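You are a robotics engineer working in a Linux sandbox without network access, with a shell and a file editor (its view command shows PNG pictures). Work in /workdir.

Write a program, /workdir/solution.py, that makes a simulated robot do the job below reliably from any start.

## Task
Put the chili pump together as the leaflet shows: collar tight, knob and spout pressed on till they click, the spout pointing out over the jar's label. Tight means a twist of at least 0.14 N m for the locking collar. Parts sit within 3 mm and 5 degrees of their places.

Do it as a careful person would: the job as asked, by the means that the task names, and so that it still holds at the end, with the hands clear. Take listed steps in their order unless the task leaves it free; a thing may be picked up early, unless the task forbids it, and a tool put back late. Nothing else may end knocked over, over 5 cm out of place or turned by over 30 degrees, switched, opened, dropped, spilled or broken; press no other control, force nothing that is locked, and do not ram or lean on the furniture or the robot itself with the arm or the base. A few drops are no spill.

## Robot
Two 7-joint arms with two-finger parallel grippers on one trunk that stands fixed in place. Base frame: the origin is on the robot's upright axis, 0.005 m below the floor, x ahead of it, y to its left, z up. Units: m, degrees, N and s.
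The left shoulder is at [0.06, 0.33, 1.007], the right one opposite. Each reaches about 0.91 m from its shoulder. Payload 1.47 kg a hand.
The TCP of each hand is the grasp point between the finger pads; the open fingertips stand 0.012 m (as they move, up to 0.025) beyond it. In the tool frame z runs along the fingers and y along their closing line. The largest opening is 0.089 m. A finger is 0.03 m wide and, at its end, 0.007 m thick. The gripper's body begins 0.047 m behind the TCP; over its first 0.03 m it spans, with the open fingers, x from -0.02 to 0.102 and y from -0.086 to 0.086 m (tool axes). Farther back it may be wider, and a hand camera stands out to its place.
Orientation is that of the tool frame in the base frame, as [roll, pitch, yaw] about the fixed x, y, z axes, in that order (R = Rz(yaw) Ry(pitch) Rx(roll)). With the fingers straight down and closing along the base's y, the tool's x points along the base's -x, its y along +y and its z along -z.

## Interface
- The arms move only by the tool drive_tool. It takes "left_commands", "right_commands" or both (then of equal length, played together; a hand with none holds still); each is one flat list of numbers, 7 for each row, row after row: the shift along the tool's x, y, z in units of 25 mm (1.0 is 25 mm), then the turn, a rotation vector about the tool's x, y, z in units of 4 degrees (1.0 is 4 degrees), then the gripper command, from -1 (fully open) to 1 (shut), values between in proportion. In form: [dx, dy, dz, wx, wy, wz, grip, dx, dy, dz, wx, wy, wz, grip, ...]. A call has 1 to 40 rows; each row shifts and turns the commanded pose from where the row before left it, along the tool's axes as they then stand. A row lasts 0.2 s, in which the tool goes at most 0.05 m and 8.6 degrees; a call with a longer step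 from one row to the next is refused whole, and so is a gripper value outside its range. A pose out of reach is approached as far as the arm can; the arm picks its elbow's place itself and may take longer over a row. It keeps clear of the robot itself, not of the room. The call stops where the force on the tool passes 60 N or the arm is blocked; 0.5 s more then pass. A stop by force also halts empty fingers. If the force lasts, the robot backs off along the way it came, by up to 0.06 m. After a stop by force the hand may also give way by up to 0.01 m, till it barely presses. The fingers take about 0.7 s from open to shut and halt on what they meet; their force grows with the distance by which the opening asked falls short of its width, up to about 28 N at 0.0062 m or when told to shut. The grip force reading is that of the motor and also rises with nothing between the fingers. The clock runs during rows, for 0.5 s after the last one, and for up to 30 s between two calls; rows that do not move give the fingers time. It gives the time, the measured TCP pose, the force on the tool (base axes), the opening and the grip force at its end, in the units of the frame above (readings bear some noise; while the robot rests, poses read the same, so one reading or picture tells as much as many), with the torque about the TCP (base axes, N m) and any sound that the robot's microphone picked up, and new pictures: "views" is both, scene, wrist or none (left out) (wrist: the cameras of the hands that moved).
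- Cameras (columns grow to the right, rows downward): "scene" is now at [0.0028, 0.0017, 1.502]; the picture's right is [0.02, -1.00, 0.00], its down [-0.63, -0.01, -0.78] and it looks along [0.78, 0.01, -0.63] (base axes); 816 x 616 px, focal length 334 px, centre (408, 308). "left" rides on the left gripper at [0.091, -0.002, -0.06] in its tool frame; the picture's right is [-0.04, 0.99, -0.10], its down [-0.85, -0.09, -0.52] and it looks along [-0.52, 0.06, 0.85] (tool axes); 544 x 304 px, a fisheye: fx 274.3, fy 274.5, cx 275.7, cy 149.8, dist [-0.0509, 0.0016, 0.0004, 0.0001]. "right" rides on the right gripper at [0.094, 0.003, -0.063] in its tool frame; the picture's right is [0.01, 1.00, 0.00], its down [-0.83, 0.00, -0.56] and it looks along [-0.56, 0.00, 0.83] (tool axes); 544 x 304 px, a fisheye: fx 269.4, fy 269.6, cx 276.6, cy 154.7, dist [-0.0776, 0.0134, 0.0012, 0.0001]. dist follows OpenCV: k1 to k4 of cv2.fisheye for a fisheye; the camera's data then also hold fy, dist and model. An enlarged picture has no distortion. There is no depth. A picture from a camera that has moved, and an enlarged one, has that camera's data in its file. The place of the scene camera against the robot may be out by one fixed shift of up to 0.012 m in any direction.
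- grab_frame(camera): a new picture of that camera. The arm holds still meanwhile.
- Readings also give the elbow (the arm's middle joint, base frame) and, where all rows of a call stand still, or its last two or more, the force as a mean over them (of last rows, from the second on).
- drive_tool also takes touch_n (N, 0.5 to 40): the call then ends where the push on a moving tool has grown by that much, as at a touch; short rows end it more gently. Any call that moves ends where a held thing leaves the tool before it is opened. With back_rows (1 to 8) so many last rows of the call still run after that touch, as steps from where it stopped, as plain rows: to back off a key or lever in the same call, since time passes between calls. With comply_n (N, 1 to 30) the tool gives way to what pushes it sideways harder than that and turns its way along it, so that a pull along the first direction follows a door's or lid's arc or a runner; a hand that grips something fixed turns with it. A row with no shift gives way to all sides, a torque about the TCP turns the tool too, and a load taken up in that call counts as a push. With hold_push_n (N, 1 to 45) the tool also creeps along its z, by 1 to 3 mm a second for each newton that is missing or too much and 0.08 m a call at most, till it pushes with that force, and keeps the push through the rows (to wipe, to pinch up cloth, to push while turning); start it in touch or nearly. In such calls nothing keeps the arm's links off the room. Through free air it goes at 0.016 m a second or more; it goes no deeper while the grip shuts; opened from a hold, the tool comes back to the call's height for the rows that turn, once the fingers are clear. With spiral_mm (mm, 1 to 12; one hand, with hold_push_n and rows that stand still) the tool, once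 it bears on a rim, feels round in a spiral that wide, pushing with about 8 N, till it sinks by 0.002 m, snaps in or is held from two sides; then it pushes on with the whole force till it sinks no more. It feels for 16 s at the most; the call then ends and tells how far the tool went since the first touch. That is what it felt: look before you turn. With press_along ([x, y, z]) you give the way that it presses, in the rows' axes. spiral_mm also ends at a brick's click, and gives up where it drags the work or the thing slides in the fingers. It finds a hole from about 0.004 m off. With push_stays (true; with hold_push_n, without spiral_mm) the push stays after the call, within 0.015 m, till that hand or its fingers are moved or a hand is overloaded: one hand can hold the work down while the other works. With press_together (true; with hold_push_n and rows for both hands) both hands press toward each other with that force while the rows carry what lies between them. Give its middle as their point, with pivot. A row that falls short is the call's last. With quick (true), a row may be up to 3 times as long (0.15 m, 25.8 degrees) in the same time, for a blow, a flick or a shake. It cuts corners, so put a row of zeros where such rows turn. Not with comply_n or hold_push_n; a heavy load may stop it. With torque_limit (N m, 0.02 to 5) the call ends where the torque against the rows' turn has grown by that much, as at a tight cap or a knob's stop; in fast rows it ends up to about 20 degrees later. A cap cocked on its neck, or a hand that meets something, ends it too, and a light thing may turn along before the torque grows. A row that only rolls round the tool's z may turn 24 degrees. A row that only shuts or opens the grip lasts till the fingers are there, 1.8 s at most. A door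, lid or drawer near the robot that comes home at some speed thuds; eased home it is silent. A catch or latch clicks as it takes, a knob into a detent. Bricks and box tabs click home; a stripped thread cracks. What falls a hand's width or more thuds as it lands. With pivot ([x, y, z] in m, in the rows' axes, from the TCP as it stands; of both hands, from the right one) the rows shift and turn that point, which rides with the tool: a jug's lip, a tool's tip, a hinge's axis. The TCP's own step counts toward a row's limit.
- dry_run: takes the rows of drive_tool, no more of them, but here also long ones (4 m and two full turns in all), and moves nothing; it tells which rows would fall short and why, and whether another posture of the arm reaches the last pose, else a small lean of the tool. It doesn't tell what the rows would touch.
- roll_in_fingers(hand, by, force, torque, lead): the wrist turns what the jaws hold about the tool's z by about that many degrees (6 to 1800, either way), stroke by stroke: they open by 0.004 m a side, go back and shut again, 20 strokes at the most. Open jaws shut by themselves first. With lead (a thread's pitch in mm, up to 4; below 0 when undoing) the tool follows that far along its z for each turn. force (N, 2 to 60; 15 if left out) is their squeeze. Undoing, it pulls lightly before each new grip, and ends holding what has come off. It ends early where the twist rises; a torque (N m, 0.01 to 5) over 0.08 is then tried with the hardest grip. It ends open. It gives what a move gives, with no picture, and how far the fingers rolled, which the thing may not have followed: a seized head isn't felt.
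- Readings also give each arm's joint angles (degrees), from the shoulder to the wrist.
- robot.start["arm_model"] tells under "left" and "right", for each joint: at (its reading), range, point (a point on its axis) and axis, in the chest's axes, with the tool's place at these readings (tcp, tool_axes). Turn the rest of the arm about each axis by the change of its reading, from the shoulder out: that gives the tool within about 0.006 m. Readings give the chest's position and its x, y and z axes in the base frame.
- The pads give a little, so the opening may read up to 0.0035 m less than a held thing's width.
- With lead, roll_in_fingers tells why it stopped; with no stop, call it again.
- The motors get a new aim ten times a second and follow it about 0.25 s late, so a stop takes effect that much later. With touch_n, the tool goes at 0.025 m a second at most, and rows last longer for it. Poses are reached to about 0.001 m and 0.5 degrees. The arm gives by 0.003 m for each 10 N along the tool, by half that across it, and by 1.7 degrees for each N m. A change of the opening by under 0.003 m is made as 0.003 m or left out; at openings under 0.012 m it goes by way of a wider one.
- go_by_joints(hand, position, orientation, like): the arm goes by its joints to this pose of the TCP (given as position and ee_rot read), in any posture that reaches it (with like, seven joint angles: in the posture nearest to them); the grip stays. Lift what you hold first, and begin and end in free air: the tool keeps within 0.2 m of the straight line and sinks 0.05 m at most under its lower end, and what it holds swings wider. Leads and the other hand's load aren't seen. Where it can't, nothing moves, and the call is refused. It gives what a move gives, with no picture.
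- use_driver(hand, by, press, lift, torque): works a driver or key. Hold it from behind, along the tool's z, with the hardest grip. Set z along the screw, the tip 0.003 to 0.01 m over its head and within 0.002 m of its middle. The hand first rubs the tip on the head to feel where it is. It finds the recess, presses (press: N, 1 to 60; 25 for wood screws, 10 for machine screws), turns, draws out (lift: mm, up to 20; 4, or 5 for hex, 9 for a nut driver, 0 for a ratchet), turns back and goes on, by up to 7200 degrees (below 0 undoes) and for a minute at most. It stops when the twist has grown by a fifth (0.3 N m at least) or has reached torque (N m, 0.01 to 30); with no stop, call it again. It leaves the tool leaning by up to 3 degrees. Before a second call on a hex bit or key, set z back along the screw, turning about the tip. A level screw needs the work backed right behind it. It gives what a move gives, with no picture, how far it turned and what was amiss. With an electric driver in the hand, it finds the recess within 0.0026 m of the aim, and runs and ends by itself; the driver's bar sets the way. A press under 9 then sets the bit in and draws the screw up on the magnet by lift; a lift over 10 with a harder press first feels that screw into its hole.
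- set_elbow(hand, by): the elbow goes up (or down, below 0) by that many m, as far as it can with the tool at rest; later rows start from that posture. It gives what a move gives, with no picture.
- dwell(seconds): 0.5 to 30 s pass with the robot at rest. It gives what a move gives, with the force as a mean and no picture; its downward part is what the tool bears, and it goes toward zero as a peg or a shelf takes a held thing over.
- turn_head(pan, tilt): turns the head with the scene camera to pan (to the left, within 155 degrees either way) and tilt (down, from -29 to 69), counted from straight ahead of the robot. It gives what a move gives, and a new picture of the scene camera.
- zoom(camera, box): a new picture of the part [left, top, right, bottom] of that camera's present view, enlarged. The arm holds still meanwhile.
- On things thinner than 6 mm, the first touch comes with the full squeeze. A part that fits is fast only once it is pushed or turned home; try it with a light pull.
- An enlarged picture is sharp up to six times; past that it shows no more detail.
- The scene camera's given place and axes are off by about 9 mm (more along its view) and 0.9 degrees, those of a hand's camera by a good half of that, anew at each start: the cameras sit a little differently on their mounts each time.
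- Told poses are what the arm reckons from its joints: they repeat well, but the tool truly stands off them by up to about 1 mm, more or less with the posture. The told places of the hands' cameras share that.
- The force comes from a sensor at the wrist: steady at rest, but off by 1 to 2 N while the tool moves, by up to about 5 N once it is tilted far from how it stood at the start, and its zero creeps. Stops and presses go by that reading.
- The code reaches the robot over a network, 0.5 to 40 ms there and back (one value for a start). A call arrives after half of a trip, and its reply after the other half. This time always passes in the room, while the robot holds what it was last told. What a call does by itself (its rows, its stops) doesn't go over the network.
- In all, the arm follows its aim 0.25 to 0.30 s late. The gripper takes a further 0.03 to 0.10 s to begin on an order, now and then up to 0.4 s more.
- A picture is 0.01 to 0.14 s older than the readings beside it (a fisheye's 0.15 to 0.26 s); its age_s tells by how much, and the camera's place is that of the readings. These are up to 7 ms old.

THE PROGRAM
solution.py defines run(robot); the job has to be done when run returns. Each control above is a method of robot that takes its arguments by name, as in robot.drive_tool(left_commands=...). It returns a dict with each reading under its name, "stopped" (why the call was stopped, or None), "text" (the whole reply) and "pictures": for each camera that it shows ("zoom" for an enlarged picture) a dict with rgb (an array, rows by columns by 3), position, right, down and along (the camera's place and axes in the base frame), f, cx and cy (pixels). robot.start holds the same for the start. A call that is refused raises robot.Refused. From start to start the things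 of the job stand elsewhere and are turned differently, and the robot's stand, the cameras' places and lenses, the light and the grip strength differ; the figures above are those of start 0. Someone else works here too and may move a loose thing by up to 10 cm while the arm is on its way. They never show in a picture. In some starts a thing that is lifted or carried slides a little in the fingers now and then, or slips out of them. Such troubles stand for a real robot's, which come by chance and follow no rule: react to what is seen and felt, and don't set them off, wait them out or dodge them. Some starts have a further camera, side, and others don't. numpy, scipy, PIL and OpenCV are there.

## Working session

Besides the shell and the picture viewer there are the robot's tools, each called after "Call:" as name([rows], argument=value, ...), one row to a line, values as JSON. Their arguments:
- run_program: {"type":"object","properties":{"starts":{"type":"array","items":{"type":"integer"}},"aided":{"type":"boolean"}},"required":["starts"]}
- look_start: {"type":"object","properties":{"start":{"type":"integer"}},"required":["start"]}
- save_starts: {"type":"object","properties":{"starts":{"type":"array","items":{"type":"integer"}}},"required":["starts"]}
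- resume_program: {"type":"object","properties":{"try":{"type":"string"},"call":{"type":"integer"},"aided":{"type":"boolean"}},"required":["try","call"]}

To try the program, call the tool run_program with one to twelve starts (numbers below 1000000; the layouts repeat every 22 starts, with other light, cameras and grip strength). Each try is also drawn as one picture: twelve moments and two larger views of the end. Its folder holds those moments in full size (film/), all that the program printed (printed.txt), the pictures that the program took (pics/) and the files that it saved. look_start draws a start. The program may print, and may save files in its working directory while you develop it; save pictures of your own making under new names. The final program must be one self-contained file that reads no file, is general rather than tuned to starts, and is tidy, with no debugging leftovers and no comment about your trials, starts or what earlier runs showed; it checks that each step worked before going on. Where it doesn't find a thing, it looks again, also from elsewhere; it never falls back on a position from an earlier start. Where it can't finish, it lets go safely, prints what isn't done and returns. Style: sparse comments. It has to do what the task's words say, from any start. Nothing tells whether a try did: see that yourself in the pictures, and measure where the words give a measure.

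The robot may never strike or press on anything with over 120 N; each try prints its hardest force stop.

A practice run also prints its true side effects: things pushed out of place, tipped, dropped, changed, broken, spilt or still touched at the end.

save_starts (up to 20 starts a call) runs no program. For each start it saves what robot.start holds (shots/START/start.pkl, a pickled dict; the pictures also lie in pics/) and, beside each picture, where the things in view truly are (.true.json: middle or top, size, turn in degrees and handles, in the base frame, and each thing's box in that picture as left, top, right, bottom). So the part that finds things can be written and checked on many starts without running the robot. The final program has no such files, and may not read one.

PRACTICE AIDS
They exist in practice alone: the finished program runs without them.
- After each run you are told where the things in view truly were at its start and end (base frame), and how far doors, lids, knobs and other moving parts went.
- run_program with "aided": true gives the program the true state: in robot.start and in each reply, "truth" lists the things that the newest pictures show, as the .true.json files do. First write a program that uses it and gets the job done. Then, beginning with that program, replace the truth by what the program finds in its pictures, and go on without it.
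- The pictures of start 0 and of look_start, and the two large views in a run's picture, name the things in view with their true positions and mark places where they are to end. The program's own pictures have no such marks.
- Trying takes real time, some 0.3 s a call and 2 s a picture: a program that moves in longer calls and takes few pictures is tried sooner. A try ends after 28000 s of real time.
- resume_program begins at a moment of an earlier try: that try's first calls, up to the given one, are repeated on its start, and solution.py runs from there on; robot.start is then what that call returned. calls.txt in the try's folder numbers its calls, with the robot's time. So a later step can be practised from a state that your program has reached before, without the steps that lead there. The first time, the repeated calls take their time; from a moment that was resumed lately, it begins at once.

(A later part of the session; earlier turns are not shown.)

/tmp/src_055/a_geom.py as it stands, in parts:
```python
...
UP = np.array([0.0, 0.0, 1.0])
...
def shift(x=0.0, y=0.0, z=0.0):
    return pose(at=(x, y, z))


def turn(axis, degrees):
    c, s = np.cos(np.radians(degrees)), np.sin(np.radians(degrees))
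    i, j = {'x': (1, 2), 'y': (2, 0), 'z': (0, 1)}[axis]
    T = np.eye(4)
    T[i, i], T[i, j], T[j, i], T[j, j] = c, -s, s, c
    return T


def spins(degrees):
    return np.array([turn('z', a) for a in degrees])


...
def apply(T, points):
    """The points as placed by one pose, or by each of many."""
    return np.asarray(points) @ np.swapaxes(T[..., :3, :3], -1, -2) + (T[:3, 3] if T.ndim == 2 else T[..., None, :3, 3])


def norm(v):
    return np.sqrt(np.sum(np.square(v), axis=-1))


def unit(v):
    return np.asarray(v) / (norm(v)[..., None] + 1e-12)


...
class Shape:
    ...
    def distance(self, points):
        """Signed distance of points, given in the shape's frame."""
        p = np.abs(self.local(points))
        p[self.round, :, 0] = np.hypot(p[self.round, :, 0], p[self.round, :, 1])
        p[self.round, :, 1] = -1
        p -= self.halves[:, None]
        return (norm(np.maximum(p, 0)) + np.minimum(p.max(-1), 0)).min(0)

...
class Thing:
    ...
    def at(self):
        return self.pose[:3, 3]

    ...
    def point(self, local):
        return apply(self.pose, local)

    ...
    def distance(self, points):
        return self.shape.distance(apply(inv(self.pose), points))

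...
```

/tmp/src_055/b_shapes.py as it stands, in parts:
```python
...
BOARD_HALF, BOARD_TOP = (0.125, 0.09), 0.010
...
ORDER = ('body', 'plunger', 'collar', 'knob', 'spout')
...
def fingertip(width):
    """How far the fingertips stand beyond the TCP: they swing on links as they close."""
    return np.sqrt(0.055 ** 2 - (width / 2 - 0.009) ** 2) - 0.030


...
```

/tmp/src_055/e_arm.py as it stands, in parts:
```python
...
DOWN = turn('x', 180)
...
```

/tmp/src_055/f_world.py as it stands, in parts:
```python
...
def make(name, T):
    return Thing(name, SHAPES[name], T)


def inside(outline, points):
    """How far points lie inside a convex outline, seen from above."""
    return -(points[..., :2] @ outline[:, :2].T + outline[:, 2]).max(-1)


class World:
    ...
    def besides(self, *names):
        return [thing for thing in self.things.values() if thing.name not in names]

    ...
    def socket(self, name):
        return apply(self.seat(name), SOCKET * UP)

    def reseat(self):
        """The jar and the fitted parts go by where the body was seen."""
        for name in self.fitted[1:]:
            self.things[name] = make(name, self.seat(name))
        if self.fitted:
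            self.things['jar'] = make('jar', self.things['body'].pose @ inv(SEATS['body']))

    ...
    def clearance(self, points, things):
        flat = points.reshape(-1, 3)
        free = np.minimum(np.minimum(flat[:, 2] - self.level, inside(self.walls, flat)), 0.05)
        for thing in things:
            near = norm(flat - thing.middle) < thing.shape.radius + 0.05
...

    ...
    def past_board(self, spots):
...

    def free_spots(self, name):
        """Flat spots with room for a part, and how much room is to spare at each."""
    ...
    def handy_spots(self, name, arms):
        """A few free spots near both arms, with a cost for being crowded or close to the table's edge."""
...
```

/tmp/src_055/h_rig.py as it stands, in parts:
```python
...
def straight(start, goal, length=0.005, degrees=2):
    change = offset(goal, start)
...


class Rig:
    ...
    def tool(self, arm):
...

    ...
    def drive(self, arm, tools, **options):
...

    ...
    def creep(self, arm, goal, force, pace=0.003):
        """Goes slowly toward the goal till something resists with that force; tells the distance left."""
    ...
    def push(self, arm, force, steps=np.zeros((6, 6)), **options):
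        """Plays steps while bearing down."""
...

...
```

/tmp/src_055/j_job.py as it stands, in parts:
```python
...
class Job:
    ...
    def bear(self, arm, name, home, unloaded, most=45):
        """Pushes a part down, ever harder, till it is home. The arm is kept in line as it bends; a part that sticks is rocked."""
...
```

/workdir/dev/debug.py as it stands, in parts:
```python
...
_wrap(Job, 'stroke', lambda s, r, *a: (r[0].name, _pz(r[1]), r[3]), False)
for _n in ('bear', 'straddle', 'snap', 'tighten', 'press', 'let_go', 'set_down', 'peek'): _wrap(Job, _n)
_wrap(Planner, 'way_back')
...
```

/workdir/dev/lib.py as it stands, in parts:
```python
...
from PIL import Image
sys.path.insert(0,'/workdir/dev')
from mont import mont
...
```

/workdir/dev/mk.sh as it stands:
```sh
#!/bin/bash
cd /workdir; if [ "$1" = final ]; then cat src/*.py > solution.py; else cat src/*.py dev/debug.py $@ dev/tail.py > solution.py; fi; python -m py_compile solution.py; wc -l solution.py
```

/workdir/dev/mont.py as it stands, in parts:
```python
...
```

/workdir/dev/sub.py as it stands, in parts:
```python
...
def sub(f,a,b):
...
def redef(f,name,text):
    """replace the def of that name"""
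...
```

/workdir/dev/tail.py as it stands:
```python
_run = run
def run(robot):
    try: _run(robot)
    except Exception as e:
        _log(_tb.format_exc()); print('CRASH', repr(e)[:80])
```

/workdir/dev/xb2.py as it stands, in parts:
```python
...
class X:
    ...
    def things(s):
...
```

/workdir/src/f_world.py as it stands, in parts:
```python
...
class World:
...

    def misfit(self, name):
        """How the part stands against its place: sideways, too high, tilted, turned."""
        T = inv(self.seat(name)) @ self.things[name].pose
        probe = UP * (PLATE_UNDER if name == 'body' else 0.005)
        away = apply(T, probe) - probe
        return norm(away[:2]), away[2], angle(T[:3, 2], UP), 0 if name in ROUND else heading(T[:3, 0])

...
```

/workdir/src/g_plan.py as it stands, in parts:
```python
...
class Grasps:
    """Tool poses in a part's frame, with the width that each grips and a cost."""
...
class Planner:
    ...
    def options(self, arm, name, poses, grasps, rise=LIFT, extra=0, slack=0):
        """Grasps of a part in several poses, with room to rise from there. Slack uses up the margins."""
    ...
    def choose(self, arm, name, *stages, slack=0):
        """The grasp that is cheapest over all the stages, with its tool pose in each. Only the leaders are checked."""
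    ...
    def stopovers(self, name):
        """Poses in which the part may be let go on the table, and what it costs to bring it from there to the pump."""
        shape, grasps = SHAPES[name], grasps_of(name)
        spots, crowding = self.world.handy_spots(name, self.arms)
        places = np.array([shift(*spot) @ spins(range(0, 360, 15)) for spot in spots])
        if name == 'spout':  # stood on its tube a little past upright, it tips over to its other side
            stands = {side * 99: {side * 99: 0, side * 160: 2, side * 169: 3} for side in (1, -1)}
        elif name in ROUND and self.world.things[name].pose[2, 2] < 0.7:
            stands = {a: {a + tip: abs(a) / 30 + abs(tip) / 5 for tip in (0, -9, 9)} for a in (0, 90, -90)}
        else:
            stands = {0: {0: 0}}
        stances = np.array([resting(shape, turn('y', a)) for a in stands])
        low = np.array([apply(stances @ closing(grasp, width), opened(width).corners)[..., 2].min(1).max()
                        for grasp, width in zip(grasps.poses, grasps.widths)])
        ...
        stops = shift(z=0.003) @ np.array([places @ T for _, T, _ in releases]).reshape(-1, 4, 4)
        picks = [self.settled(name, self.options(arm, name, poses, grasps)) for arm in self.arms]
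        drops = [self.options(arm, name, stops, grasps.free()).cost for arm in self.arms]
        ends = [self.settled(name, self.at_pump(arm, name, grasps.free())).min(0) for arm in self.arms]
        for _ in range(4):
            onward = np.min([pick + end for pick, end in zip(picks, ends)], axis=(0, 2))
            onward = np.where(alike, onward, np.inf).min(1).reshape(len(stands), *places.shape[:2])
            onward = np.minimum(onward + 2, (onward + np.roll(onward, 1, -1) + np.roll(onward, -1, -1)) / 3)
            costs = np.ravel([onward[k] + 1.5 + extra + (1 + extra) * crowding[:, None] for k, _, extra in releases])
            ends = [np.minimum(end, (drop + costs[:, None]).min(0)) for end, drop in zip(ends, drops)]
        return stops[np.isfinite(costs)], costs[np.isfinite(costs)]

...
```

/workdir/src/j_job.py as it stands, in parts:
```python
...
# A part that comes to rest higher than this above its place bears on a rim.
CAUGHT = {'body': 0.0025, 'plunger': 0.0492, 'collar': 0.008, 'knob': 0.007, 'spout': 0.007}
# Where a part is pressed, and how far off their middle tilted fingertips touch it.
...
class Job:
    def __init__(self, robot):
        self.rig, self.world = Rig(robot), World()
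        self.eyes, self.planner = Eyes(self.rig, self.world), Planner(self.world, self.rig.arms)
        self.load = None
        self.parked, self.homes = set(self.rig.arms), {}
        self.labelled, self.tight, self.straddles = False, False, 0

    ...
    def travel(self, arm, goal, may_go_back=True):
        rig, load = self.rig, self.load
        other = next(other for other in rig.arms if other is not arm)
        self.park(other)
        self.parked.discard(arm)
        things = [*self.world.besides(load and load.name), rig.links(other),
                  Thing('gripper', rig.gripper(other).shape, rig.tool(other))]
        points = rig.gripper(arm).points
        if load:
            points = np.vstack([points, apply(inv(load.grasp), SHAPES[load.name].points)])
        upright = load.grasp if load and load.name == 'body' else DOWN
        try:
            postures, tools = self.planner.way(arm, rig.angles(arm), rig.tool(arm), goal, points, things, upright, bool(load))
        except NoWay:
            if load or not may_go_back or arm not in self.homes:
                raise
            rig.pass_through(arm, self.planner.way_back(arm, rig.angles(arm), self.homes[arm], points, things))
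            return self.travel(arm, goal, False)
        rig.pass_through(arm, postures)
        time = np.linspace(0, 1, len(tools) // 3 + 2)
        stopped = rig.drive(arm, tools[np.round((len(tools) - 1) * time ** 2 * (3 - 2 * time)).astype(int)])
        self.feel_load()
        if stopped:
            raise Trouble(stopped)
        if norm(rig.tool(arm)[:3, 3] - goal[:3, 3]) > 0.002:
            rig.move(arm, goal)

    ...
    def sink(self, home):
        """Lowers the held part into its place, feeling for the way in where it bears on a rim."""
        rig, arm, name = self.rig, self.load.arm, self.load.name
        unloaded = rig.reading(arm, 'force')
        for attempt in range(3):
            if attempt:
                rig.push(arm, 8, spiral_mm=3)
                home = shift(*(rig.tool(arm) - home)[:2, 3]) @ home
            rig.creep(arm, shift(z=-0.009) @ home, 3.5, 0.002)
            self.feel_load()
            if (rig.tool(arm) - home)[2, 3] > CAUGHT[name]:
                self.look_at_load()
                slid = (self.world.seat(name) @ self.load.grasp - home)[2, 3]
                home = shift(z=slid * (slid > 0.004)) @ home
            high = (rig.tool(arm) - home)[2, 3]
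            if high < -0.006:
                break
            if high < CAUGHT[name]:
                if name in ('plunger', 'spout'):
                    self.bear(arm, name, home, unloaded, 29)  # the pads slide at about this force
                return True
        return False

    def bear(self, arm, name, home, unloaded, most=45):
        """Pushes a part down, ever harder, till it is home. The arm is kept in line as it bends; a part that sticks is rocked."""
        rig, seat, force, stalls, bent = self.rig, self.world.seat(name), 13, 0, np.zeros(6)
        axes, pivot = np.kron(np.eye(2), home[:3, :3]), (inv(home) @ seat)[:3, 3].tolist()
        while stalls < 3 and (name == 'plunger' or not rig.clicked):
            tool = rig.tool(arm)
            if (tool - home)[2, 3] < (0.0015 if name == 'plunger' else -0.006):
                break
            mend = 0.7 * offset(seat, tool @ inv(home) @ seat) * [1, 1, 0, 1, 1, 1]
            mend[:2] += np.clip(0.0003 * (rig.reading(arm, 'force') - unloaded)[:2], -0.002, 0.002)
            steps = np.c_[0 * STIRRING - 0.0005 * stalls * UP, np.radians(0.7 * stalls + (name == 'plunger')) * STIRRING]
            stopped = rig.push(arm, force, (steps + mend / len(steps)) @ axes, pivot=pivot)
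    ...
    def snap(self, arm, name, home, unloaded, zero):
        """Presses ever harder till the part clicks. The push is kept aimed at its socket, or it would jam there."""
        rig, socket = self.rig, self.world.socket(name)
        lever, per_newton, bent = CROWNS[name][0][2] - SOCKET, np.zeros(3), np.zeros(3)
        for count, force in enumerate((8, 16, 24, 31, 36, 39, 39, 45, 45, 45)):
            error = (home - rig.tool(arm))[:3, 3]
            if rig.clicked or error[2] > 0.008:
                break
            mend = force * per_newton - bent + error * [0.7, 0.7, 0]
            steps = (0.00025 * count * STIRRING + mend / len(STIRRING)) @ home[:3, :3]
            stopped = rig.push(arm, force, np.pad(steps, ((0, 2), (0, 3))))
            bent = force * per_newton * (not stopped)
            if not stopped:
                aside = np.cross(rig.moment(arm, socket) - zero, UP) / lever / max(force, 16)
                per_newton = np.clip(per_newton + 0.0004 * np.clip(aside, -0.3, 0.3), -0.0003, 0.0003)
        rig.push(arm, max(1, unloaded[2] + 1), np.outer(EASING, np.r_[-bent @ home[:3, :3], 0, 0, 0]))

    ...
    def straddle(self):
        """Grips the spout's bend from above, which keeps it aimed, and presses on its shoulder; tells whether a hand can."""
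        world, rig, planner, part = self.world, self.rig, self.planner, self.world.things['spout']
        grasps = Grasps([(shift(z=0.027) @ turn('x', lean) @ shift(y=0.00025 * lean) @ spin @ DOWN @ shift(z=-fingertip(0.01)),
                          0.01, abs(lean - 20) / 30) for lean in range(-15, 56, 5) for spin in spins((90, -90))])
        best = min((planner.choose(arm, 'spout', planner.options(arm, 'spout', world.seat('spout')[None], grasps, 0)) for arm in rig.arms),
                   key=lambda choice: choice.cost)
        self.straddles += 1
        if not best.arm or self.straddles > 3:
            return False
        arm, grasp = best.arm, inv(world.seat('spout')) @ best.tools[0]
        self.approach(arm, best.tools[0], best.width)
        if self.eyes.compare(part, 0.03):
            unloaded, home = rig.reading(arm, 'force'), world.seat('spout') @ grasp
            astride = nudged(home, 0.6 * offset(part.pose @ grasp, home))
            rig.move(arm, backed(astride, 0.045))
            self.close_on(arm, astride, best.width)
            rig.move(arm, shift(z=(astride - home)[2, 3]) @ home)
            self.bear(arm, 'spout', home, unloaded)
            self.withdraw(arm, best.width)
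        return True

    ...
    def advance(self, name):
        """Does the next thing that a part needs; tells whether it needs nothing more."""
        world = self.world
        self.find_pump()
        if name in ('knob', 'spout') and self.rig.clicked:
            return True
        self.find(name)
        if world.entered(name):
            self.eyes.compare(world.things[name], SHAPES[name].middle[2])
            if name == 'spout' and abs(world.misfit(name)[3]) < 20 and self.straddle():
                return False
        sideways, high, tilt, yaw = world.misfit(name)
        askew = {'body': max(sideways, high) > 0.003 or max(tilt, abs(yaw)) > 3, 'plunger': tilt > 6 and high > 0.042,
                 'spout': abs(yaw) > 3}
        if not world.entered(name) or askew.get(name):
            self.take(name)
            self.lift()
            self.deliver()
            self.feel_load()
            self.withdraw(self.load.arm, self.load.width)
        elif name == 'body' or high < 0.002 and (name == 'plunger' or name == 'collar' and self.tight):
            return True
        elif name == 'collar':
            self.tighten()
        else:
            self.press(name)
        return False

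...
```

```bash
cd /workdir; cat > /tmp/e.py <<'EOF'
import sys; sys.path.insert(0,'/workdir/dev')
from sub import *
redef('g_','astride','''
    def astride(self, slack):
        """The best way to grip the fitted spout's bend from above, with the fingertips on its shoulder."""
        seat = self.world.seat('spout')[None]
        grasps = Grasps([(shift(z=0.027) @ turn('x', lean) @ shift(y=0.00025 * lean) @ spin @ DOWN @ shift(z=-fingertip(0.01)),
                          0.01, abs(lean - 20) / 30) for lean in range(-15, 56, 5) for spin in spins((90, -90))])
        return min((self.choose(arm, 'spout', self.options(arm, 'spout', seat, grasps, 0, 0, slack), slack=slack) for arm in self.arms),
                   key=lambda choice: choice.cost)
''')
sub('j_','''        world, rig, planner, part = self.world, self.rig, self.planner, self.world.things['spout']
        grasps = Grasps([(shift(z=0.027) @ turn('x', lean) @ shift(y=0.00025 * lean) @ spin @ DOWN @ shift(z=-fingertip(0.01)),
                          0.01, abs(lean - 20) / 30) for lean in range(-15, 56, 5) for spin in spins((90, -90))])
        best = min((planner.choose(arm, 'spout', planner.options(arm, 'spout', world.seat('spout')[None], grasps, 0)) for arm in rig.arms),
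                   key=lambda choice: choice.cost)
''','''        world, rig, part, best = self.world, self.rig, self.world.things['spout'], self.planner.astride(0.5)
''')
sub('j_',"CAUGHT = {'body': 0.0025,","CAUGHT = {'body': 0.004,")
sub('j_','''        for attempt in range(3):
            if attempt:
                rig.push(arm, 8, spiral_mm=3)''','''        for attempt in range(1 if name == 'body' else 3):  # the body would drag the jar along
            if attempt:
                rig.push(arm, 8, spiral_mm=3)''')
sub('j_','''                if name in ('plunger', 'spout'):
                    self.bear(arm, name, home, unloaded, 29)  # the pads slide at about this force
                return True
        return False
''','''                if name in ('plunger', 'spout'):
                    self.bear(arm, name, home, unloaded, 29)  # the pads slide at about this force
                if name == 'body' and not self.drawn:
                    self.draw_near(arm)
                return True
        return False

    def draw_near(self, arm):
        """Slides the jar a little nearer by the body in it, if it stands too far off for pressing the spout on."""
        world, rig, jar, start = self.world, self.rig, self.world.things['jar'], self.rig.tool(arm)
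        slide = shift(*0.03 * unit(min(((each.shoulder - jar.at) * [1, 1, 0] for each in rig.arms), key=norm)))
        room = min(thing.distance(apply(slide @ jar.pose, jar.shape.points)).min() for thing in world.besides('jar', 'body'))
        if room > 0.005 and not Planner(world.finished(), rig.arms).astride(0).arm:
            rig.creep(arm, slide @ start, 10)
            self.drawn, jar.pose = True, shift(*(rig.tool(arm) - start)[:2, 3]) @ jar.pose
''')
sub('j_',"self.labelled, self.tight, self.straddles = False, False, 0","self.labelled, self.drawn, self.tight, self.straddles = False, False, False, 0")
sub('j_',"max(sideways, high) > 0.003 or max(tilt, abs(yaw)) > 3,","max(sideways, high) > 0.003 or tilt > 1.7 or abs(yaw) > 3,")
sub('f_','''    def misfit(self, name):''','''    def finished(self):
        """The world as it will be once the pump is together."""
        world = copy.copy(self)
        world.things, world.fitted = dict(self.things, body=make('body', self.seat('body'))), ORDER
        world.reseat()
        return world

    def misfit(self, name):''')
sub('j_','''        rig, socket = self.rig, self.world.socket(name)
''','''        rig, socket, touch = self.rig, self.world.socket(name), self.rig.tool(arm)
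''')
sub('j_','''            if not stopped:
                aside = np''','''            if stopped:
                rig.drive(arm, straight(rig.tool(arm), touch))
            else:
                aside = np''')
sub('/workdir/dev/debug.py',"('bear', 'straddle',","('bear', 'draw_near', 'straddle',")
EOF
python /tmp/e.py; dev/mk.sh; grep -v " \. " runs/046_start151/log.txt | sed -n 1,60p | cut -c1-200; cat runs/055_start173/calls.txt | sed -n 1,5p | cut -c1-200
```

```text
2371 solution.py
   0.0  prepare 
   0.0   travel left [0.3401 0.33   1.1471] lean 180.0@50 x@140.0
  21.2   calibrate_hand -> (True, array([-5.09,  3.33,  7.32, -0.  ,  0.18, -0.3 ])) 0.7s
  21.2   travel right [ 0.3399 -0.33    1.1471] lean 180.0@130 x@-140.0
  32.3   calibrate_hand -> (True, array([ 0.61, -1.29,  3.16,  0.53,  0.3 , -0.38])) 0.6s
  35.3   travel left [0.3401 0.33   1.1471] lean 150.0@-58 x@122.1
  40.0   travel right [ 0.3399 -0.33    1.1471] lean 155.0@47 x@-133.1
  43.3   match_cameras -> (True, np.float64(0.7413735573371489), array([-1.16,  8.13, 27.07,  0.01,  0.11, -0.65]), ['board'], 'd001') 0.8s
  43.3   best_guess -> body odd0 [ 0.6  -0.13  0.74] h=None 0.64   5.2s
  43.3   check -> body 0.80 [ 0.6253 -0.068   0.7523] lean 0.0@-24 x@177.6  d002 0.2s
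  43.3  seek -> 0.78 old 0 5.5s
  43.3   best_guess -> jar odd0 [ 0.6  -0.13  0.74] h=None 0.60   3.0s
  43.3   check -> jar 0.79 [0.7184 0.1475 0.7421] lean 0.0@145 x@26.1  d003 0.2s
  43.3  seek -> 0.79 old 0 3.3s
  43.3  travel left [0.3401 0.33   1.1471] lean 155.0@-45 x@134.8
  56.4  travel right [ 0.3399 -0.33    1.1471] lean 150.0@47 x@-133.5
  58.5  match_cameras -> (True, np.float64(0.7419918306565941), array([ 0.9 ,  9.73, 19.34,  0.2 , -0.1 , -0.52]), ['board', 'body', 'jar'], 'd004') 0.8s
  58.5   best_guess -> leaflet odd0 [ 0.6  -0.13  0.74] h=None 0.76   4.6s
  58.5   check -> leaflet 0.69 [0.8389 0.3336 0.7438] lean 0.0@80 x@-94.0  d005 0.1s
  58.5  seek -> 0.70 old 0 4.8s
  58.5   best_guess -> plunger odd0 [ 0.6  -0.13  0.74] h=None 0.55   2.0s
  58.5   check -> plunger 0.74 [ 0.6389 -0.1652  0.7537] lean 0.0@26 x@0.0  d006 0.1s
  58.5  seek -> 0.69 old 0 2.2s
  58.5   best_guess -> collar odd0 [ 0.6  -0.13  0.74] h=None 0.92   0.8s
  58.5   check -> collar 0.96 [ 0.5278 -0.1474  0.7527] lean 0.0@77 x@-0.0  d007 0.1s
  58.5  seek -> 0.96 old 0 1.1s
  58.5   best_guess -> knob odd0 [ 0.6  -0.13  0.74] h=None 0.80   0.7s
  58.5   check -> knob 0.84 [ 0.5717 -0.1896  0.7528] lean 0.0@169 x@-0.0  d008 0.1s
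  58.5  seek -> 0.84 old 0 0.9s
  58.5   best_guess -> spout odd0 [ 0.6  -0.13  0.74] h=None 0.58   3.0s
  58.5   check -> spout 0.73 [ 0.6781 -0.2403  0.7556] lean 98.8@11 x@19.4  d009 0.1s
  58.5  seek -> 0.73 old 0 3.2s
  58.5  travel left [0.5987 0.0413 1.0419] lean 165.0@-28 x@71.5
  80.6  travel left [0.5987 0.0413 1.0419] lean 165.0@-28 x@-28.2
  86.2  travel left [0.5987 0.0413 1.0419] lean 165.0@-28 x@-127.9
  92.9  travel left [0.3401 0.33   1.1471] lean 155.0@-45 x@134.8
 109.0  travel right [ 0.5995 -0.0258  1.0419] lean 165.0@29 x@-70.3
 115.6  travel right [ 0.5995 -0.0258  1.0419] lean 165.0@29 x@29.4
 122.3  travel right [ 0.5995 -0.0258  1.0419] lean 165.0@29 x@129.1
 129.0  travel right [ 0.3399 -0.33    1.1471] lean 150.0@47 x@-133.5
 144.1  match_cameras -> (True, np.float64(0.7449250329083411), array([ 1.4 ,  6.03, 19.72,  0.06, -0.08, -0.36]), ['board', 'body', 'jar', 'leaflet', 'plunger', 'collar', 'knob', 'spout'], 'd010') 1.
 144.1  check -> jar 0.82 [0.7184 0.1471 0.7448] lean 0.0@123 x@26.2  d011 0.1s
 144.1  advance body
 144.1   check -> jar 0.81 [0.7185 0.147  0.7446] lean 0.0@124 x@26.2  d012 0.2s
 144.1   check -> body 0.79 [ 0.6253 -0.0685  0.7548] lean 0.0@12 x@177.5  d013 0.2s
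 144.1   pick w013
 144.1   pick -> ('left', np.float64(2.06), '[ 0.6234 -0.0934  0.9023] lean 170.0@-3 x@-2.5', '[0.6972 0.3575 0.8953] lean 170.0@90 x@90.0') 18.1s
 167.3   travel left [ 0.613  -0.093   0.9614] lean 170.0@-3 x@-2.5
 178.1   check -> body 0.83 [ 0.6256 -0.0686  0.7546] lean 0.0@26 x@177.5  d014 0.2s
 186.3    TROUBLE in look_at_load the body is not in the fingers
 186.3  let_go 
 186.3  advance body
 186.3   check -> jar 0.77 [0.7185 0.1487 0.7448] lean 0.0@155 x@26.3  d015 0.1s
 186.3   check -> body 0.15 [ 0.6261 -0.0728  0.7961] lean 2.1@-25 x@177.9  d016 0.2s
 186.3   travel left [0.3401 0.33   1.1471] lean 155.0@-45 x@134.8
 187.9    TROUBLE in travel stopped in row 1 (left hand): the held thing left the tool; the commanded pose is now the measured one
 187.9  let_go 
 187.9  advance body
 187.9   check -> jar 0.81 [0.7184 0.1466 0.7449] lean 0.0@73 x@26.2  d017 0.1s
 187.9   check -> body 0.14 [ 0.6298 -0.0737  0.7961] lean 0.0@88 x@177.7  d018 0.2s
1 1.2 s go_by_joints
2 2.2 s go_by_joints
3 10.8 s drive_tool
4 17.9 s drive_tool
5 18.9 s drive_tool
```

View /workdir/runs/055_start173/film.png

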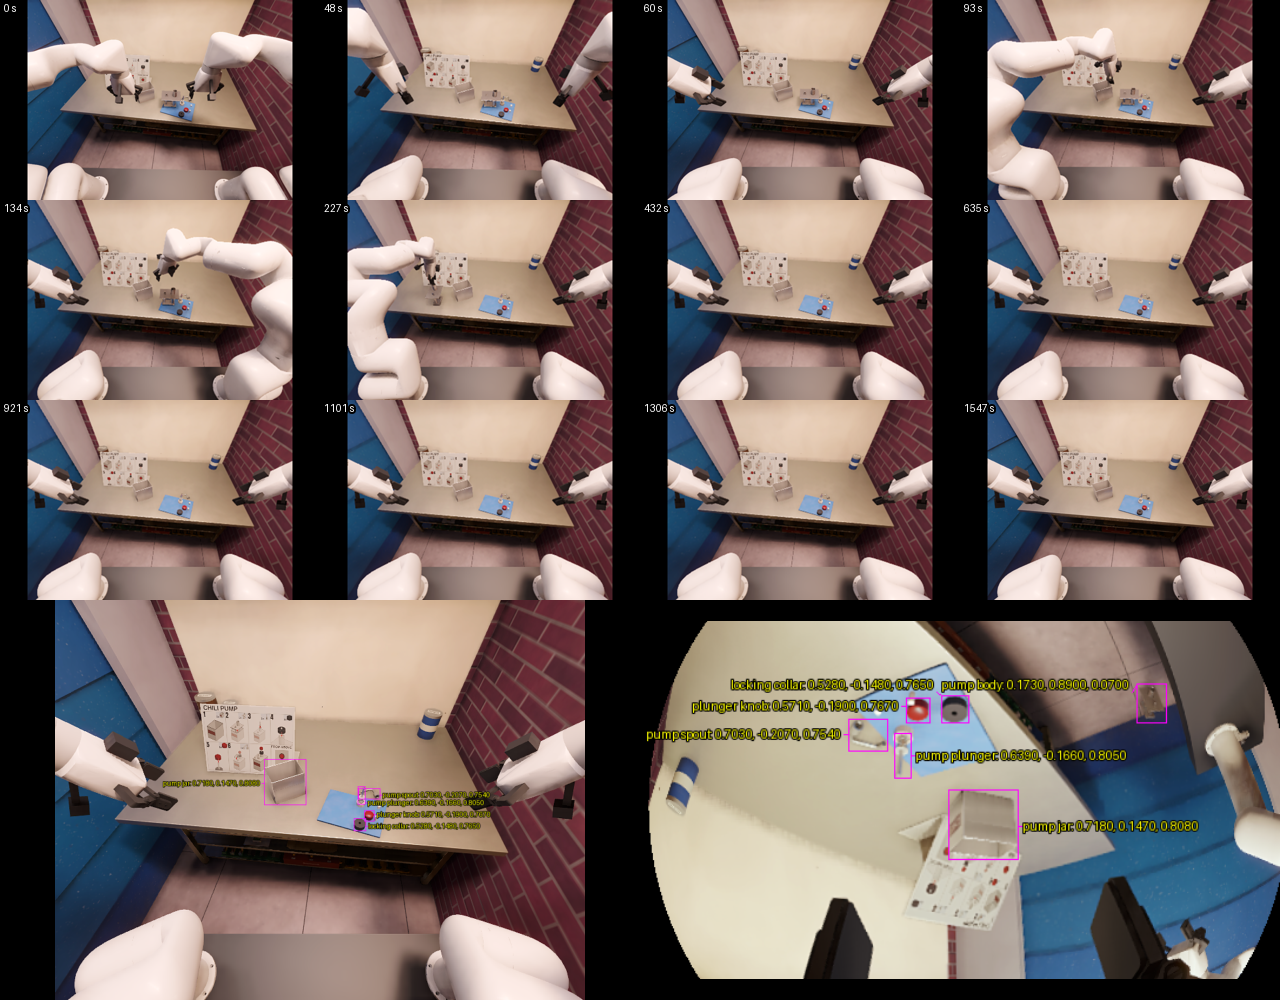

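```bash
cd /workdir; grep -E "TROUBLE|pick ->|place ->|set_down|heard|left the tool|check -> body 0.[6-9]" runs/046_start151/log.txt | sed -n 1,40p | cut -c1-230; grep -h "place ->" runs/0[45][3456]_*/log.txt | wc -l; for d in runs/045* runs/046* runs/053* runs/054*; do awk -v d=$(basename $d) '/advance plunger/{exit} /place ->.*False/{print d, $0}' $d/log.txt; done | cut -c1-140
```

```text
  43.3   check -> body 0.80 [ 0.6253 -0.068   0.7523] lean 0.0@-24 x@177.6  d002 0.2s
 144.1   check -> body 0.79 [ 0.6253 -0.0685  0.7548] lean 0.0@12 x@177.5  d013 0.2s
 144.1   pick -> ('left', np.float64(2.06), '[ 0.6234 -0.0934  0.9023] lean 170.0@-3 x@-2.5', '[0.6972 0.3575 0.8953] lean 170.0@90 x@90.0') 18.1s
 178.1   check -> body 0.83 [ 0.6256 -0.0686  0.7546] lean 0.0@26 x@177.5  d014 0.2s
 186.3    TROUBLE in look_at_load the body is not in the fingers
 187.9    . l 40  [0.6244, -0.0932, 0.9439] [-179.9, -10.7, -2.4] F [-0.2, 0.1, 0.2] M [0.02, -0.03, 0.0] w 0.0 stopped in row 1 (left hand): the held thing left the tool
 187.9    TROUBLE in travel stopped in row 1 (left hand): the held thing left the tool; the commanded pose is now the measured one
 199.8    check -> body 0.79 [ 0.6262 -0.0737  0.755 ] lean 0.0@13 x@177.9  d021 0.2s
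 199.8   pick -> ('left', np.float64(2.28), '[ 0.6237 -0.0986  0.9023] lean 160.0@-2 x@177.9', '[0.6513 0.3721 0.8953] lean 160.0@-120 x@60.0') 17.2s
 244.1   check -> body 0.78 [ 0.6267 -0.0733  0.7538] lean 0.0@60 x@177.8  d022 0.2s
 251.9   place -> ('[0.6513 0.3725 0.8935] lean 160.5@-120 x@60.3', np.False_) 11.8s
 251.9   set_down 
 287.1   check -> body 0.80 [0.6729 0.3583 0.7447] lean 0.0@-141 x@59.8  d026 0.2s
 287.1   pick -> ('left', np.float64(0.16), '[0.6509 0.3702 0.8922] lean 170.0@60 x@59.8', '[0.7062 0.1687 0.9087] lean 170.0@26 x@26.0') 0.2s
 292.4   check -> body 0.78 [0.6729 0.3588 0.7452] lean 0.0@122 x@60.0  d027 0.2s
 300.4   place -> ('[0.706  0.1686 0.909 ] lean 170.4@27 x@26.4', np.True_) 0.0s
 304.4    . l 26  [0.6725, 0.2926, 1.0578] [180.0, -9.8, 47.2] F [0.0, 0.1, -0.1] M [-0.01, -0.02, -0.01] w 0.0 heard: thud stopped in row 14 (left hand): the held thing left the tool
 304.4    TROUBLE in travel the body is not in the fingers
 306.1    . l 0 ('LIKE', array([ 7., 23., -1., 74., -8., 78., 55.]), [7.6, 23.1, -1.5, 73.5, -7.4, 77.7, 54.6]) [0.6727, 0.2924, 1.0577] [180.0, -9.8, 47.2] F [0.0, 0.1, -0.3] M [0.0, -0.02, -0.02] w 0.0 heard: thud
 981.8   TROUBLE in advance the body was not found
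1637.0   TROUBLE in advance the body was not found
494
045_start128  231.0   place -> ('[ 0.6646 -0.3634  0.8798] lean 109.1@-92 x@-93.4', np.False_) 6.2s
045_start129  191.7   place -> ('[0.6963 0.3567 0.8956] lean 169.9@87 x@90.1', np.False_) 8.5s
045_start129  212.8   place -> ('[0.6967 0.3572 0.9032] lean 169.3@93 x@89.3', np.False_) 8.5s
046_start141  205.2   place -> ('[0.7496 0.3693 0.8843] lean 159.8@-76 x@-74.5', np.False_) 6.9s
046_start143  165.1   place -> ('[ 0.7596 -0.1235  0.8852] lean 166.6@-1 x@-0.0', np.False_) 11.9s
046_start143  255.4   place -> ('[ 0.7525 -0.1221  0.8858] lean 166.5@13 x@15.5', np.False_) 11.8s
046_start151  251.9   place -> ('[0.6513 0.3725 0.8935] lean 160.5@-120 x@60.3', np.False_) 11.8s
053_start1008  215.4   place -> ('[ 0.6215 -0.4569  0.9015] lean 122.8@-104 x@75.4', np.False_) 9.6s
053_start1097  191.1   place -> ('[0.6822 0.3577 0.8961] lean 170.1@89 x@90.5', np.False_) 10.0s
053_start150  241.1   place -> ('[ 0.6277 -0.3545  0.8805] lean 119.5@-110 x@-109.9', np.False_) 9.1s
054_start163  194.7   place -> ('[0.7505 0.369  0.8848] lean 160.4@-76 x@-75.0', np.False_) 5.0s
```

```bash
cd /workdir; cat > /tmp/e.py <<'EOF'
import sys; sys.path.insert(0,'/workdir/dev')
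from sub import *
redef('f_','handy_spots','''
    def handy_places(self, name, arms):
        """All turns on a few free spots near both arms, with a cost for being crowded or close to the table's edge."""
        (spots, room), turns = self.free_spots(name), spins(range(0, 360, 15))
        distances = np.array([norm((spots - arm.shoulder)[:, :2]) for arm in arms])
        crowding = 3 * np.maximum(0.045 - room, 0) + np.maximum(0.16 - inside(self.table, spots), 0)
        wish, places, costs = 0.6 * distances.max(0) + 0.4 * distances.min(0) + crowding, [], []
        while len(places) < 8 and np.isfinite(wish).any():
            best = wish.argmin()
            places.append(shift(*spots[best]) @ turns)
            costs.append(np.full(len(turns), 10 * crowding[best] + (name == 'body')))
            wish[norm(spots - spots[best]) < 0.07] = np.inf
        here = self.things[name].at
        if name == 'body' and inside(self.table, here) > 0.1:  # it is best turned where it is
            places.append(shift(*here[:2], self.level + BOARD_TOP * (self.past_board(here[None])[0] < 0)) @ turns)
            costs.append([0 if self.stands_free(make(name, T)) else np.inf for T in places[-1]])
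        return np.array(places), np.array(costs)

    def stands_free(self, part):
        """Whether a part stands clear of other things, and not across the board's edge."""
        points = part.point(part.shape.points)
        past = self.past_board(points[points[:, 2] < part.at[2] + 0.002])
        return (past.max() < 0.012 or past.min() > 0.005) and self.clearance(points + 0.012 * UP, self.besides(part.name)).min() > 0.009
''')
sub('g_','''        spots, crowding = self.world.handy_spots(name, self.arms)
        places = np.array([shift(*spot) @ spins(range(0, 360, 15)) for spot in spots])
''','''        places, crowding = self.world.handy_places(name, self.arms)
''')
sub('g_',"(1 + extra) * crowding[:, None] for","(1 + extra) * crowding for")
EOF
python /tmp/e.py; dev/mk.sh; grep -l handy_spots dev/*; cd dev; P=body python t2.py
```

```text
2382 solution.py
 0 |bo l 10@-91>10@116 (0.8) 0s
 1 |bo l 10@-86>10@-25 (0.3) 0s
 2 |bo l 10@72>10@-61 (2.9) 0s
 3 |bo r 10@67>10@100 (0.1) 0s
 4 |bo l 40@26>40@-43 (2.0) 0s
 5 |bo r 20@53>20@-90 (5.0)[ 0.7  -0.37] r 0@176>0@-0 (7.5)[ 0.7  -0.37] r 50@-70>50@12 (5.4) 51s
 6 |bo l 10@-73>10@28 (0.1) 0s
 7 |bo l 10@-74>10@47 (0.1) 0s
 8 |bo l 0@19>1@-111 (0.1) 0s
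 9 |bo r 10@81>10@-0 (2.2)[ 0.7  -0.05] l 20@-0>20@-60 (0.5) 16s
10 |bo l 20@-27>20@66 (0.4) 0s
11 |bo r 20@95>20@-35 (3.0) 0s
12 |bo l 0@20>0@108 (0.2) 0s
13 |bo r 0@2>0@-139 (0.3) 0s
14 |bo l 20@-96>20@-29 (0.3) 0s
15 |bo r 21@10>20@82 (0.3) 0s
16 |bo l 20@-72>20@-111 (0.4) 0s
17 |bo l 0@-35>0@-179 (0.0) 0s
18 |bo r 24@40>60@-95 (11.7)[ 0.69 -0.37] r 40@85>40@67 (3.8) 19s
19 |bo r 0@8>0@45 (1.8)[ 0.63 -0.07] l 10@-45>10@28 (0.2) 32s
21 |bo l 0@6>0@146 (0.1) 0s
```

```bash
cd /workdir/dev; grep -n "src" lib.py; for d in ../runs/045* ../runs/046* ../runs/053* ../runs/054*; do s=${d##*start}; echo "$((s%22)) $s $(grep -m1 'pick ->' $d/log.txt | cut -c10-180)"; done | sort -n | awk '$1==5||$1==2||$1==11||$1==18||$1==4||$1==20'
```

```text
3:for f in sorted(glob.glob('/workdir/src/*.py')): exec(compile(open(f).read(),f,'exec'))
2 134 pick -> ('left', np.float64(2.85), '[0.6352 0.005  0.9024] lean 170.0@74 x@73.9', '[0.7043 0.184  0.9085] lean 170.0@-60 x@-59.8') 2.5s
2 156 pick -> ('left', np.float64(2.87), '[0.6351 0.0042 0.9046] lean 170.0@74 x@73.9', '[0.7039 0.1835 0.9107] lean 170.0@-60 x@-59.8') 1.7s
4 1104 pick -> ('left', np.float64(1.92), '[ 0.703  -0.0792  0.8978] lean 140.0@25 x@25.5', '[0.694  0.1319 0.9051] lean 140.0@-44 x@-43.5') 2.0s
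4 136 pick -> ('left', np.float64(1.92), '[ 0.7033 -0.0787  0.8971] lean 140.0@25 x@25.4', '[0.6944 0.1319 0.9037] lean 140.0@-44 x@-43.6') 2.0s
4 158 pick -> ('left', np.float64(1.9), '[ 0.7019 -0.0787  0.8978] lean 140.0@25 x@25.5', '[0.694  0.1323 0.904 ] lean 140.0@-43 x@-43.4') 1.8s
5 1039 pick -> ('left', np.float64(5.13), '[0.7097 0.0229 0.9002] lean 160.0@-86 x@-86.5', '[0.6464 0.2704 0.9075] lean 160.0@32 x@31.6') 11.1s
5 137 pick -> ('left', np.float64(5.11), '[0.7087 0.0232 0.9005] lean 160.0@-87 x@-86.7', '[0.6467 0.2706 0.9069] lean 160.0@31 x@31.5') 11.0s
5 159 pick -> ('left', np.float64(5.11), '[0.7094 0.0235 0.8994] lean 160.0@-87 x@-86.6', '[0.6465 0.2707 0.9066] lean 160.0@31 x@31.5') 9.5s
11 143 pick -> ('right', np.float64(2.97), '[ 0.5485 -0.1693  0.8917] lean 160.0@96 x@95.6', '[0.6442 0.0239 0.8985] lean 160.0@-34 x@-34.2') 2.5s
18 1008 pick -> ('right', np.float64(4.34), '[0.6701 0.0686 0.8601] lean 165.0@81 x@-98.0', '[ 0.6224 -0.4537  0.8807] lean 120.0@-105 x@75.0') 12.2s
18 128  pick -> ('right', np.float64(11.46), '[0.7253 0.1118 0.8477] lean 157.4@21 x@72.4', '[ 0.6656 -0.3638  0.8783] lean 110.0@-95 x@-95.0') 6.6s
18 150 
18 150 pick -> ('right', np.float64(10.19), '[0.7149 0.1149 0.869 ] lean 156.0@41 x@77.9', '[ 0.6271 -0.355   0.8801] lean 120.0@-110 x@-110.0') 11.3s
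20 130 pick -> ('right', np.float64(0.23), '[ 0.6893 -0.1156  0.8986] lean 170.0@81 x@80.7', '[0.6163 0.0706 0.9043] lean 170.0@57 x@57.0') 1.8s
20 152 pick -> ('right', np.float64(0.23), '[ 0.6897 -0.1157  0.8971] lean 170.0@81 x@80.9', '[0.6154 0.0709 0.9039] lean 170.0@57 x@57.1') 1.7s
```

```bash
cd /workdir/dev; sed -i "s#glob.glob('/workdir/src/\*.py')#glob.glob(os.environ.get('SRC','/workdir/src')+'/*.py')#" lib.py; head -4 lib.py | cut -c1-200; SRC=/tmp/src_055 P=body python t2.py 5 18
```

```text
import os; os.environ["OMP_NUM_THREADS"]=os.environ["OPENBLAS_NUM_THREADS"]="1"
import glob,pickle,json,sys,os
for f in sorted(glob.glob(os.environ.get('SRC','/workdir/src')+'/*.py')): exec(compile(open(f).read(),f,'exec'))
from PIL import Image
 5 |bo l 20@-86>20@31 (5.1) 8s
18 |bo r 24@40>60@-95 (10.7)[ 0.69 -0.37] r 40@85>40@67 (3.8) 13s
```

```bash
cd /workdir; cat > /tmp/e.py <<'EOF'
import sys; sys.path.insert(0,'/workdir/dev')
from sub import *
sub('g_',"ends = [np.minimum(end, (drop + costs[:, None]).min(0)) for end, drop in zip(ends, drops)]","ends = [np.minimum(end, (drop + costs[:, None]).min(0) + 4 * (name == 'body')) for end, drop in zip(ends, drops)]")
EOF
python /tmp/e.py; dev/mk.sh; cd dev; P=body python t2.py 5 18 9 19; head -30 t5.py | cut -c1-200
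```

```text
2382 solution.py
 5 |bo l 20@-86>20@31 (5.1) 11s
18 |bo r 24@40>60@-95 (11.7)[ 0.69 -0.37] r 40@85>40@67 (3.8) 19s
 9 |bo r 10@81>10@-0 (2.2)[ 0.7  -0.05] l 20@-0>20@-60 (0.5) 18s
19 |bo r 0@8>0@45 (1.8)[ 0.63 -0.07] l 10@-45>10@28 (0.2) 32s
# kinematic dry run of the whole job on recorded worlds
from t2 import *
class Fake:
    class Refused(Exception): pass
    def __init__(s,k):
        s.start=pickle.load(open(f'/workdir/shots/{k}/start.pkl','rb')); s.arms={a.name:a for a in getarms(k)}
        s.q={n:np.array(s.start[n+'_joint angles'],float) for n in s.arms}; s.T={n:a.chain(s.q[n][None])[2][0] for n,a in s.arms.items()}; s.w={n:OPEN for n in s.arms}; s.hold=0; s.log=[]
    def rep(s):
        r=dict(text='',stopped=None)
        for n,a in s.arms.items():
            T=a.chain(s.q[n][None])[2][0]; r.update({n+'_position':T[:3,3],n+'_ee_rot':Rotation.from_matrix(T[:3,:3]).as_euler('xyz',True),n+'_joint angles':s.q[n],n+'_gripper_width':s.w[n]})
        return r
    def go_by_joints(s,hand,like,**k): s.q[hand]=np.array(like); s.T[hand]=s.arms[hand].chain(s.q[hand][None])[2][0]; return s.rep()
    def drive_tool(s,**k):
        n='left' if 'left_commands' in k else 'right'; a=s.arms[n]; worst=0
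        for r in np.reshape(k[n+'_commands'],(-1,7)):
            G=s.T[n]@pose(rotation(np.radians(r[3:6]*4)),r[:3]*.025)
            for T in straight(s.T[n],G,.01,3)[1:]:
                for i in range(25):
                    q=a.follow(s.q[n][None],T)[0]; s.q[n]=np.clip(q,*a.ranges.T)
                    if (q==s.q[n]).all(): break
            s.T[n]=G; s.w[n]=max((1-r[6])/2*OPEN,s.hold); worst=max(worst,norm(offset(G,a.chain(s.q[n][None])[2][0])*[1,1,1,.1,.1,.1]))
        if worst>.004: s.log.append(f'LAG{worst*1000:.0f}')
        return s.rep()
def one(a):
    k,flip=a; R=Fake(k); J=Job(R); W=J.world; W0=world(k); t0=time.time(); log=R.log; rig=J.rig
    for arm in rig.arms: J.parked.discard(arm); J.park(arm)
    W.things,W.table,W.walls=W0.things,W0.table,W0.walls; rng=np.random.default_rng(k+100*SEED)
    if SEED:
        for n in ('jar',*PARTS):
```

```bash
cd /workdir/dev; P=body timeout 500 python t5.py 9 19 2>&1 | cut -c1-250; P=body S=1 timeout 300 python t5.py 0 1 2 3 4 6 2>&1 | cut -c1-250
```

```text
 9 |bo r10@81 [ 0.7  -0.05] l20@-0 >20@-60 18s EX 20.4 5.4 0.0 0.0 0.0 0.0 0.0 0.0 0.0 0.0
19 |bo r0@8 [ 0.63 -0.07] l10@-45 >10@28 31s EX 23.2 5.7 0.0 0.0 0.0 0.0 0.0 0.0 0.0 0.0
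 0 |bo l20@-96 >20@-74 1s EX 14.6 5.4 0.0 0.0 0.0 0.0 0.0 0.0 0.0 0.0
 1 |bo r40@77 >40@-4 1s EX 15.8 6.7 0.0 0.0 0.0 0.0 0.0 0.0 0.0 0.0
 2 |bo l40@-89 >40@-24 1s EX 15.6 7.1 0.0 0.0 0.0 0.0 0.0 0.0 0.0 0.0
 3 |bo r0@-85 >0@-20 2s EX 16.6 8.3 0.0 0.0 0.0 0.0 0.0 0.0 0.0 0.0
 4 |bo r50@78 >50@-30 1s EX 17.0 8.7 0.0 0.0 0.0 0.0 0.0 0.0 0.0 0.0
 6 |bo l10@-61 >10@-172 2s EX 17.2 7.8 0.0 0.0 0.0 0.0 0.0 0.0 0.0 0.0
```

Call:
run_program(starts=[168,190,173,195,185,180])

```text
start 168: the program ran to its end; ended at 805 s after 604 calls; force stops 0; side effects: none; picture: runs/057_start168/film.png
truly, at the start (base frame, m): pump jar middle [0.753, 0.192, 0.807], turned 151.0 degrees; pump body middle [0.66, 0.024, 0.836], turned 83.0 degrees; pump plunger middle [0.678, -0.087, 0.805], turned 138.0 degrees; locking collar middle [0.602, -0.075, 0.764], turned -16.0 degrees; plunger knob middle [0.582, -0.13, 0.766], turned 107.0 degrees; pump spout middle [0.658, -0.165, 0.763], turned 124.0 degrees
truly, at the end (base frame, m): pump jar middle [0.735, 0.195, 0.807], turned 152.0 degrees; pump body middle [0.736, 0.195, 0.843], turned 152.0 degrees; pump plunger middle [0.724, 0.173, 0.924], turned 154.0 degrees; locking collar middle [0.724, 0.173, 0.919], turned 51.0 degrees; plunger knob middle [0.724, 0.173, 0.973], turned 143.0 degrees; pump spout middle [0.766, 0.252, 0.91], turned 153.0 degrees
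The pump is put together.

start 190: the program ran to its end; ended at 757 s after 572 calls; force stops 0; side effects: none; picture: runs/057_start190/film.png
truly, at the start (base frame, m): pump jar middle [0.753, 0.192, 0.807], turned 151.0 degrees; pump body middle [0.66, 0.024, 0.836], turned 83.0 degrees; pump plunger middle [0.678, -0.087, 0.805], turned 138.0 degrees; locking collar middle [0.602, -0.075, 0.764], turned -16.0 degrees; plunger knob middle [0.582, -0.13, 0.766], turned 107.0 degrees; pump spout middle [0.658, -0.165, 0.763], turned 124.0 degrees; pump parts board middle [0.636, -0.061, 0.762], turned -98.0 degrees
truly, at the end (base frame, m): pump jar middle [0.728, 0.198, 0.807], turned 148.0 degrees; pump body middle [0.728, 0.198, 0.843], turned 148.0 degrees; pump plunger middle [0.715, 0.177, 0.924], turned 151.0 degrees; locking collar middle [0.715, 0.177, 0.919], turned 44.0 degrees; plunger knob middle [0.715, 0.177, 0.973], turned 136.0 degrees; pump spout middle [0.763, 0.253, 0.91], turned 148.0 degrees
The pump is put together.

start 173: the program ran to its end; ended at 807 s after 584 calls; force stops 0; side effects: none; picture: runs/057_start173/film.png
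truly, at the start (base frame, m): pump jar middle [0.718, 0.147, 0.808], turned 26.0 degrees; pump body middle [0.625, -0.068, 0.836], turned 177.0 degrees; pump plunger middle [0.639, -0.166, 0.805], turned 109.0 degrees; locking collar middle [0.528, -0.148, 0.765], turned 165.0 degrees; plunger knob middle [0.571, -0.19, 0.767], turned -74.0 degrees; pump spout middle [0.703, -0.207, 0.754], turned 19.0 degrees; pump parts board middle [0.603, -0.132, 0.763], turned -109.0 degrees
truly, at the end (base frame, m): pump jar middle [0.727, 0.145, 0.808], turned 24.0 degrees; pump body middle [0.726, 0.145, 0.843], turned 24.0 degrees; pump plunger middle [0.716, 0.168, 0.924], turned 130.0 degrees; locking collar middle [0.716, 0.168, 0.92], turned -154.0 degrees; plunger knob middle [0.716, 0.168, 0.974], turned 10.0 degrees; pump spout middle [1.022, -0.483, 0.754], turned 176.0 degrees
Stopped: no hand can take the spout.
Not done: spout.

start 195: the program ran to its end; ended at 1044 s after 767 calls; force stops 0; side effects: none; picture: runs/057_start195/film.png
truly, at the start (base frame, m): pump jar middle [0.718, 0.147, 0.808], turned 26.0 degrees; pump body middle [0.625, -0.068, 0.836], turned 177.0 degrees; pump plunger middle [0.639, -0.166, 0.805], turned 109.0 degrees; locking collar middle [0.528, -0.148, 0.765], turned 165.0 degrees; plunger knob middle [0.571, -0.19, 0.767], turned -74.0 degrees; pump spout middle [0.703, -0.206, 0.754], turned 19.0 degrees
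truly, at the end (base frame, m): pump jar middle [0.725, 0.145, 0.808], turned 24.0 degrees; pump body middle [0.725, 0.145, 0.843], turned 24.0 degrees; pump plunger middle [0.716, 0.168, 0.924], turned 99.0 degrees; locking collar middle [0.715, 0.168, 0.92], turned -150.0 degrees; plunger knob middle [0.716, 0.168, 0.974], turned 12.0 degrees; pump spout middle [0.751, 0.085, 0.911], turned 23.0 degrees
The pump is put together.

start 185: the program ran to its end; ended at 838 s after 631 calls; force stops 0; side effects: none; picture: runs/057_start185/film.png
truly, at the start (base frame, m): pump jar middle [0.727, 0.158, 0.797], turned -60.0 degrees; pump body middle [0.702, -0.05, 0.826], turned 84.0 degrees; pump plunger middle [0.746, -0.142, 0.795], turned 91.0 degrees; locking collar middle [0.657, -0.154, 0.754], turned -63.0 degrees; plunger knob middle [0.58, -0.232, 0.746], turned -54.0 degrees; pump spout middle [0.693, -0.307, 0.743], turned -151.0 degrees; pump parts board middle [0.704, -0.116, 0.752], turned -98.0 degrees
truly, at the end (base frame, m): pump jar middle [0.727, 0.158, 0.797], turned -60.0 degrees; pump body middle [0.728, 0.158, 0.833], turned -60.0 degrees; pump plunger middle [0.749, 0.171, 0.914], turned 92.0 degrees; locking collar middle [0.749, 0.171, 0.909], turned -26.0 degrees; plunger knob middle [0.749, 0.171, 0.963], turned -54.0 degrees; pump spout middle [0.671, 0.126, 0.9], turned -60.0 degrees
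The pump is put together.

start 180: the program ran to its end; ended at 1244 s after 828 calls; force stops 0; side effects: none; picture: runs/057_start180/film.png
truly, at the start (base frame, m): pump jar middle [0.715, 0.149, 0.805], turned 136.0 degrees; pump body middle [0.695, -0.054, 0.834], turned -155.0 degrees; pump plunger middle [0.744, -0.171, 0.803], turned -25.0 degrees; locking collar middle [0.687, -0.178, 0.762], turned 142.0 degrees; plunger knob middle [0.612, -0.253, 0.764], turned 85.0 degrees; pump spout middle [0.709, -0.3, 0.756], turned -146.0 degrees; pump parts board middle [0.7, -0.147, 0.76], turned -94.0 degrees
truly, at the end (base frame, m): pump jar middle [0.714, 0.145, 0.805], turned 136.0 degrees; pump body middle [0.714, 0.145, 0.841], turned 136.0 degrees; pump plunger middle [0.697, 0.127, 0.922], turned -58.0 degrees; locking collar middle [0.696, 0.127, 0.917], turned 108.0 degrees; plunger knob middle [0.697, 0.127, 0.971], turned 55.0 degrees; pump spout middle [0.759, 0.192, 0.908], turned 136.0 degrees
The pump is put together.
```

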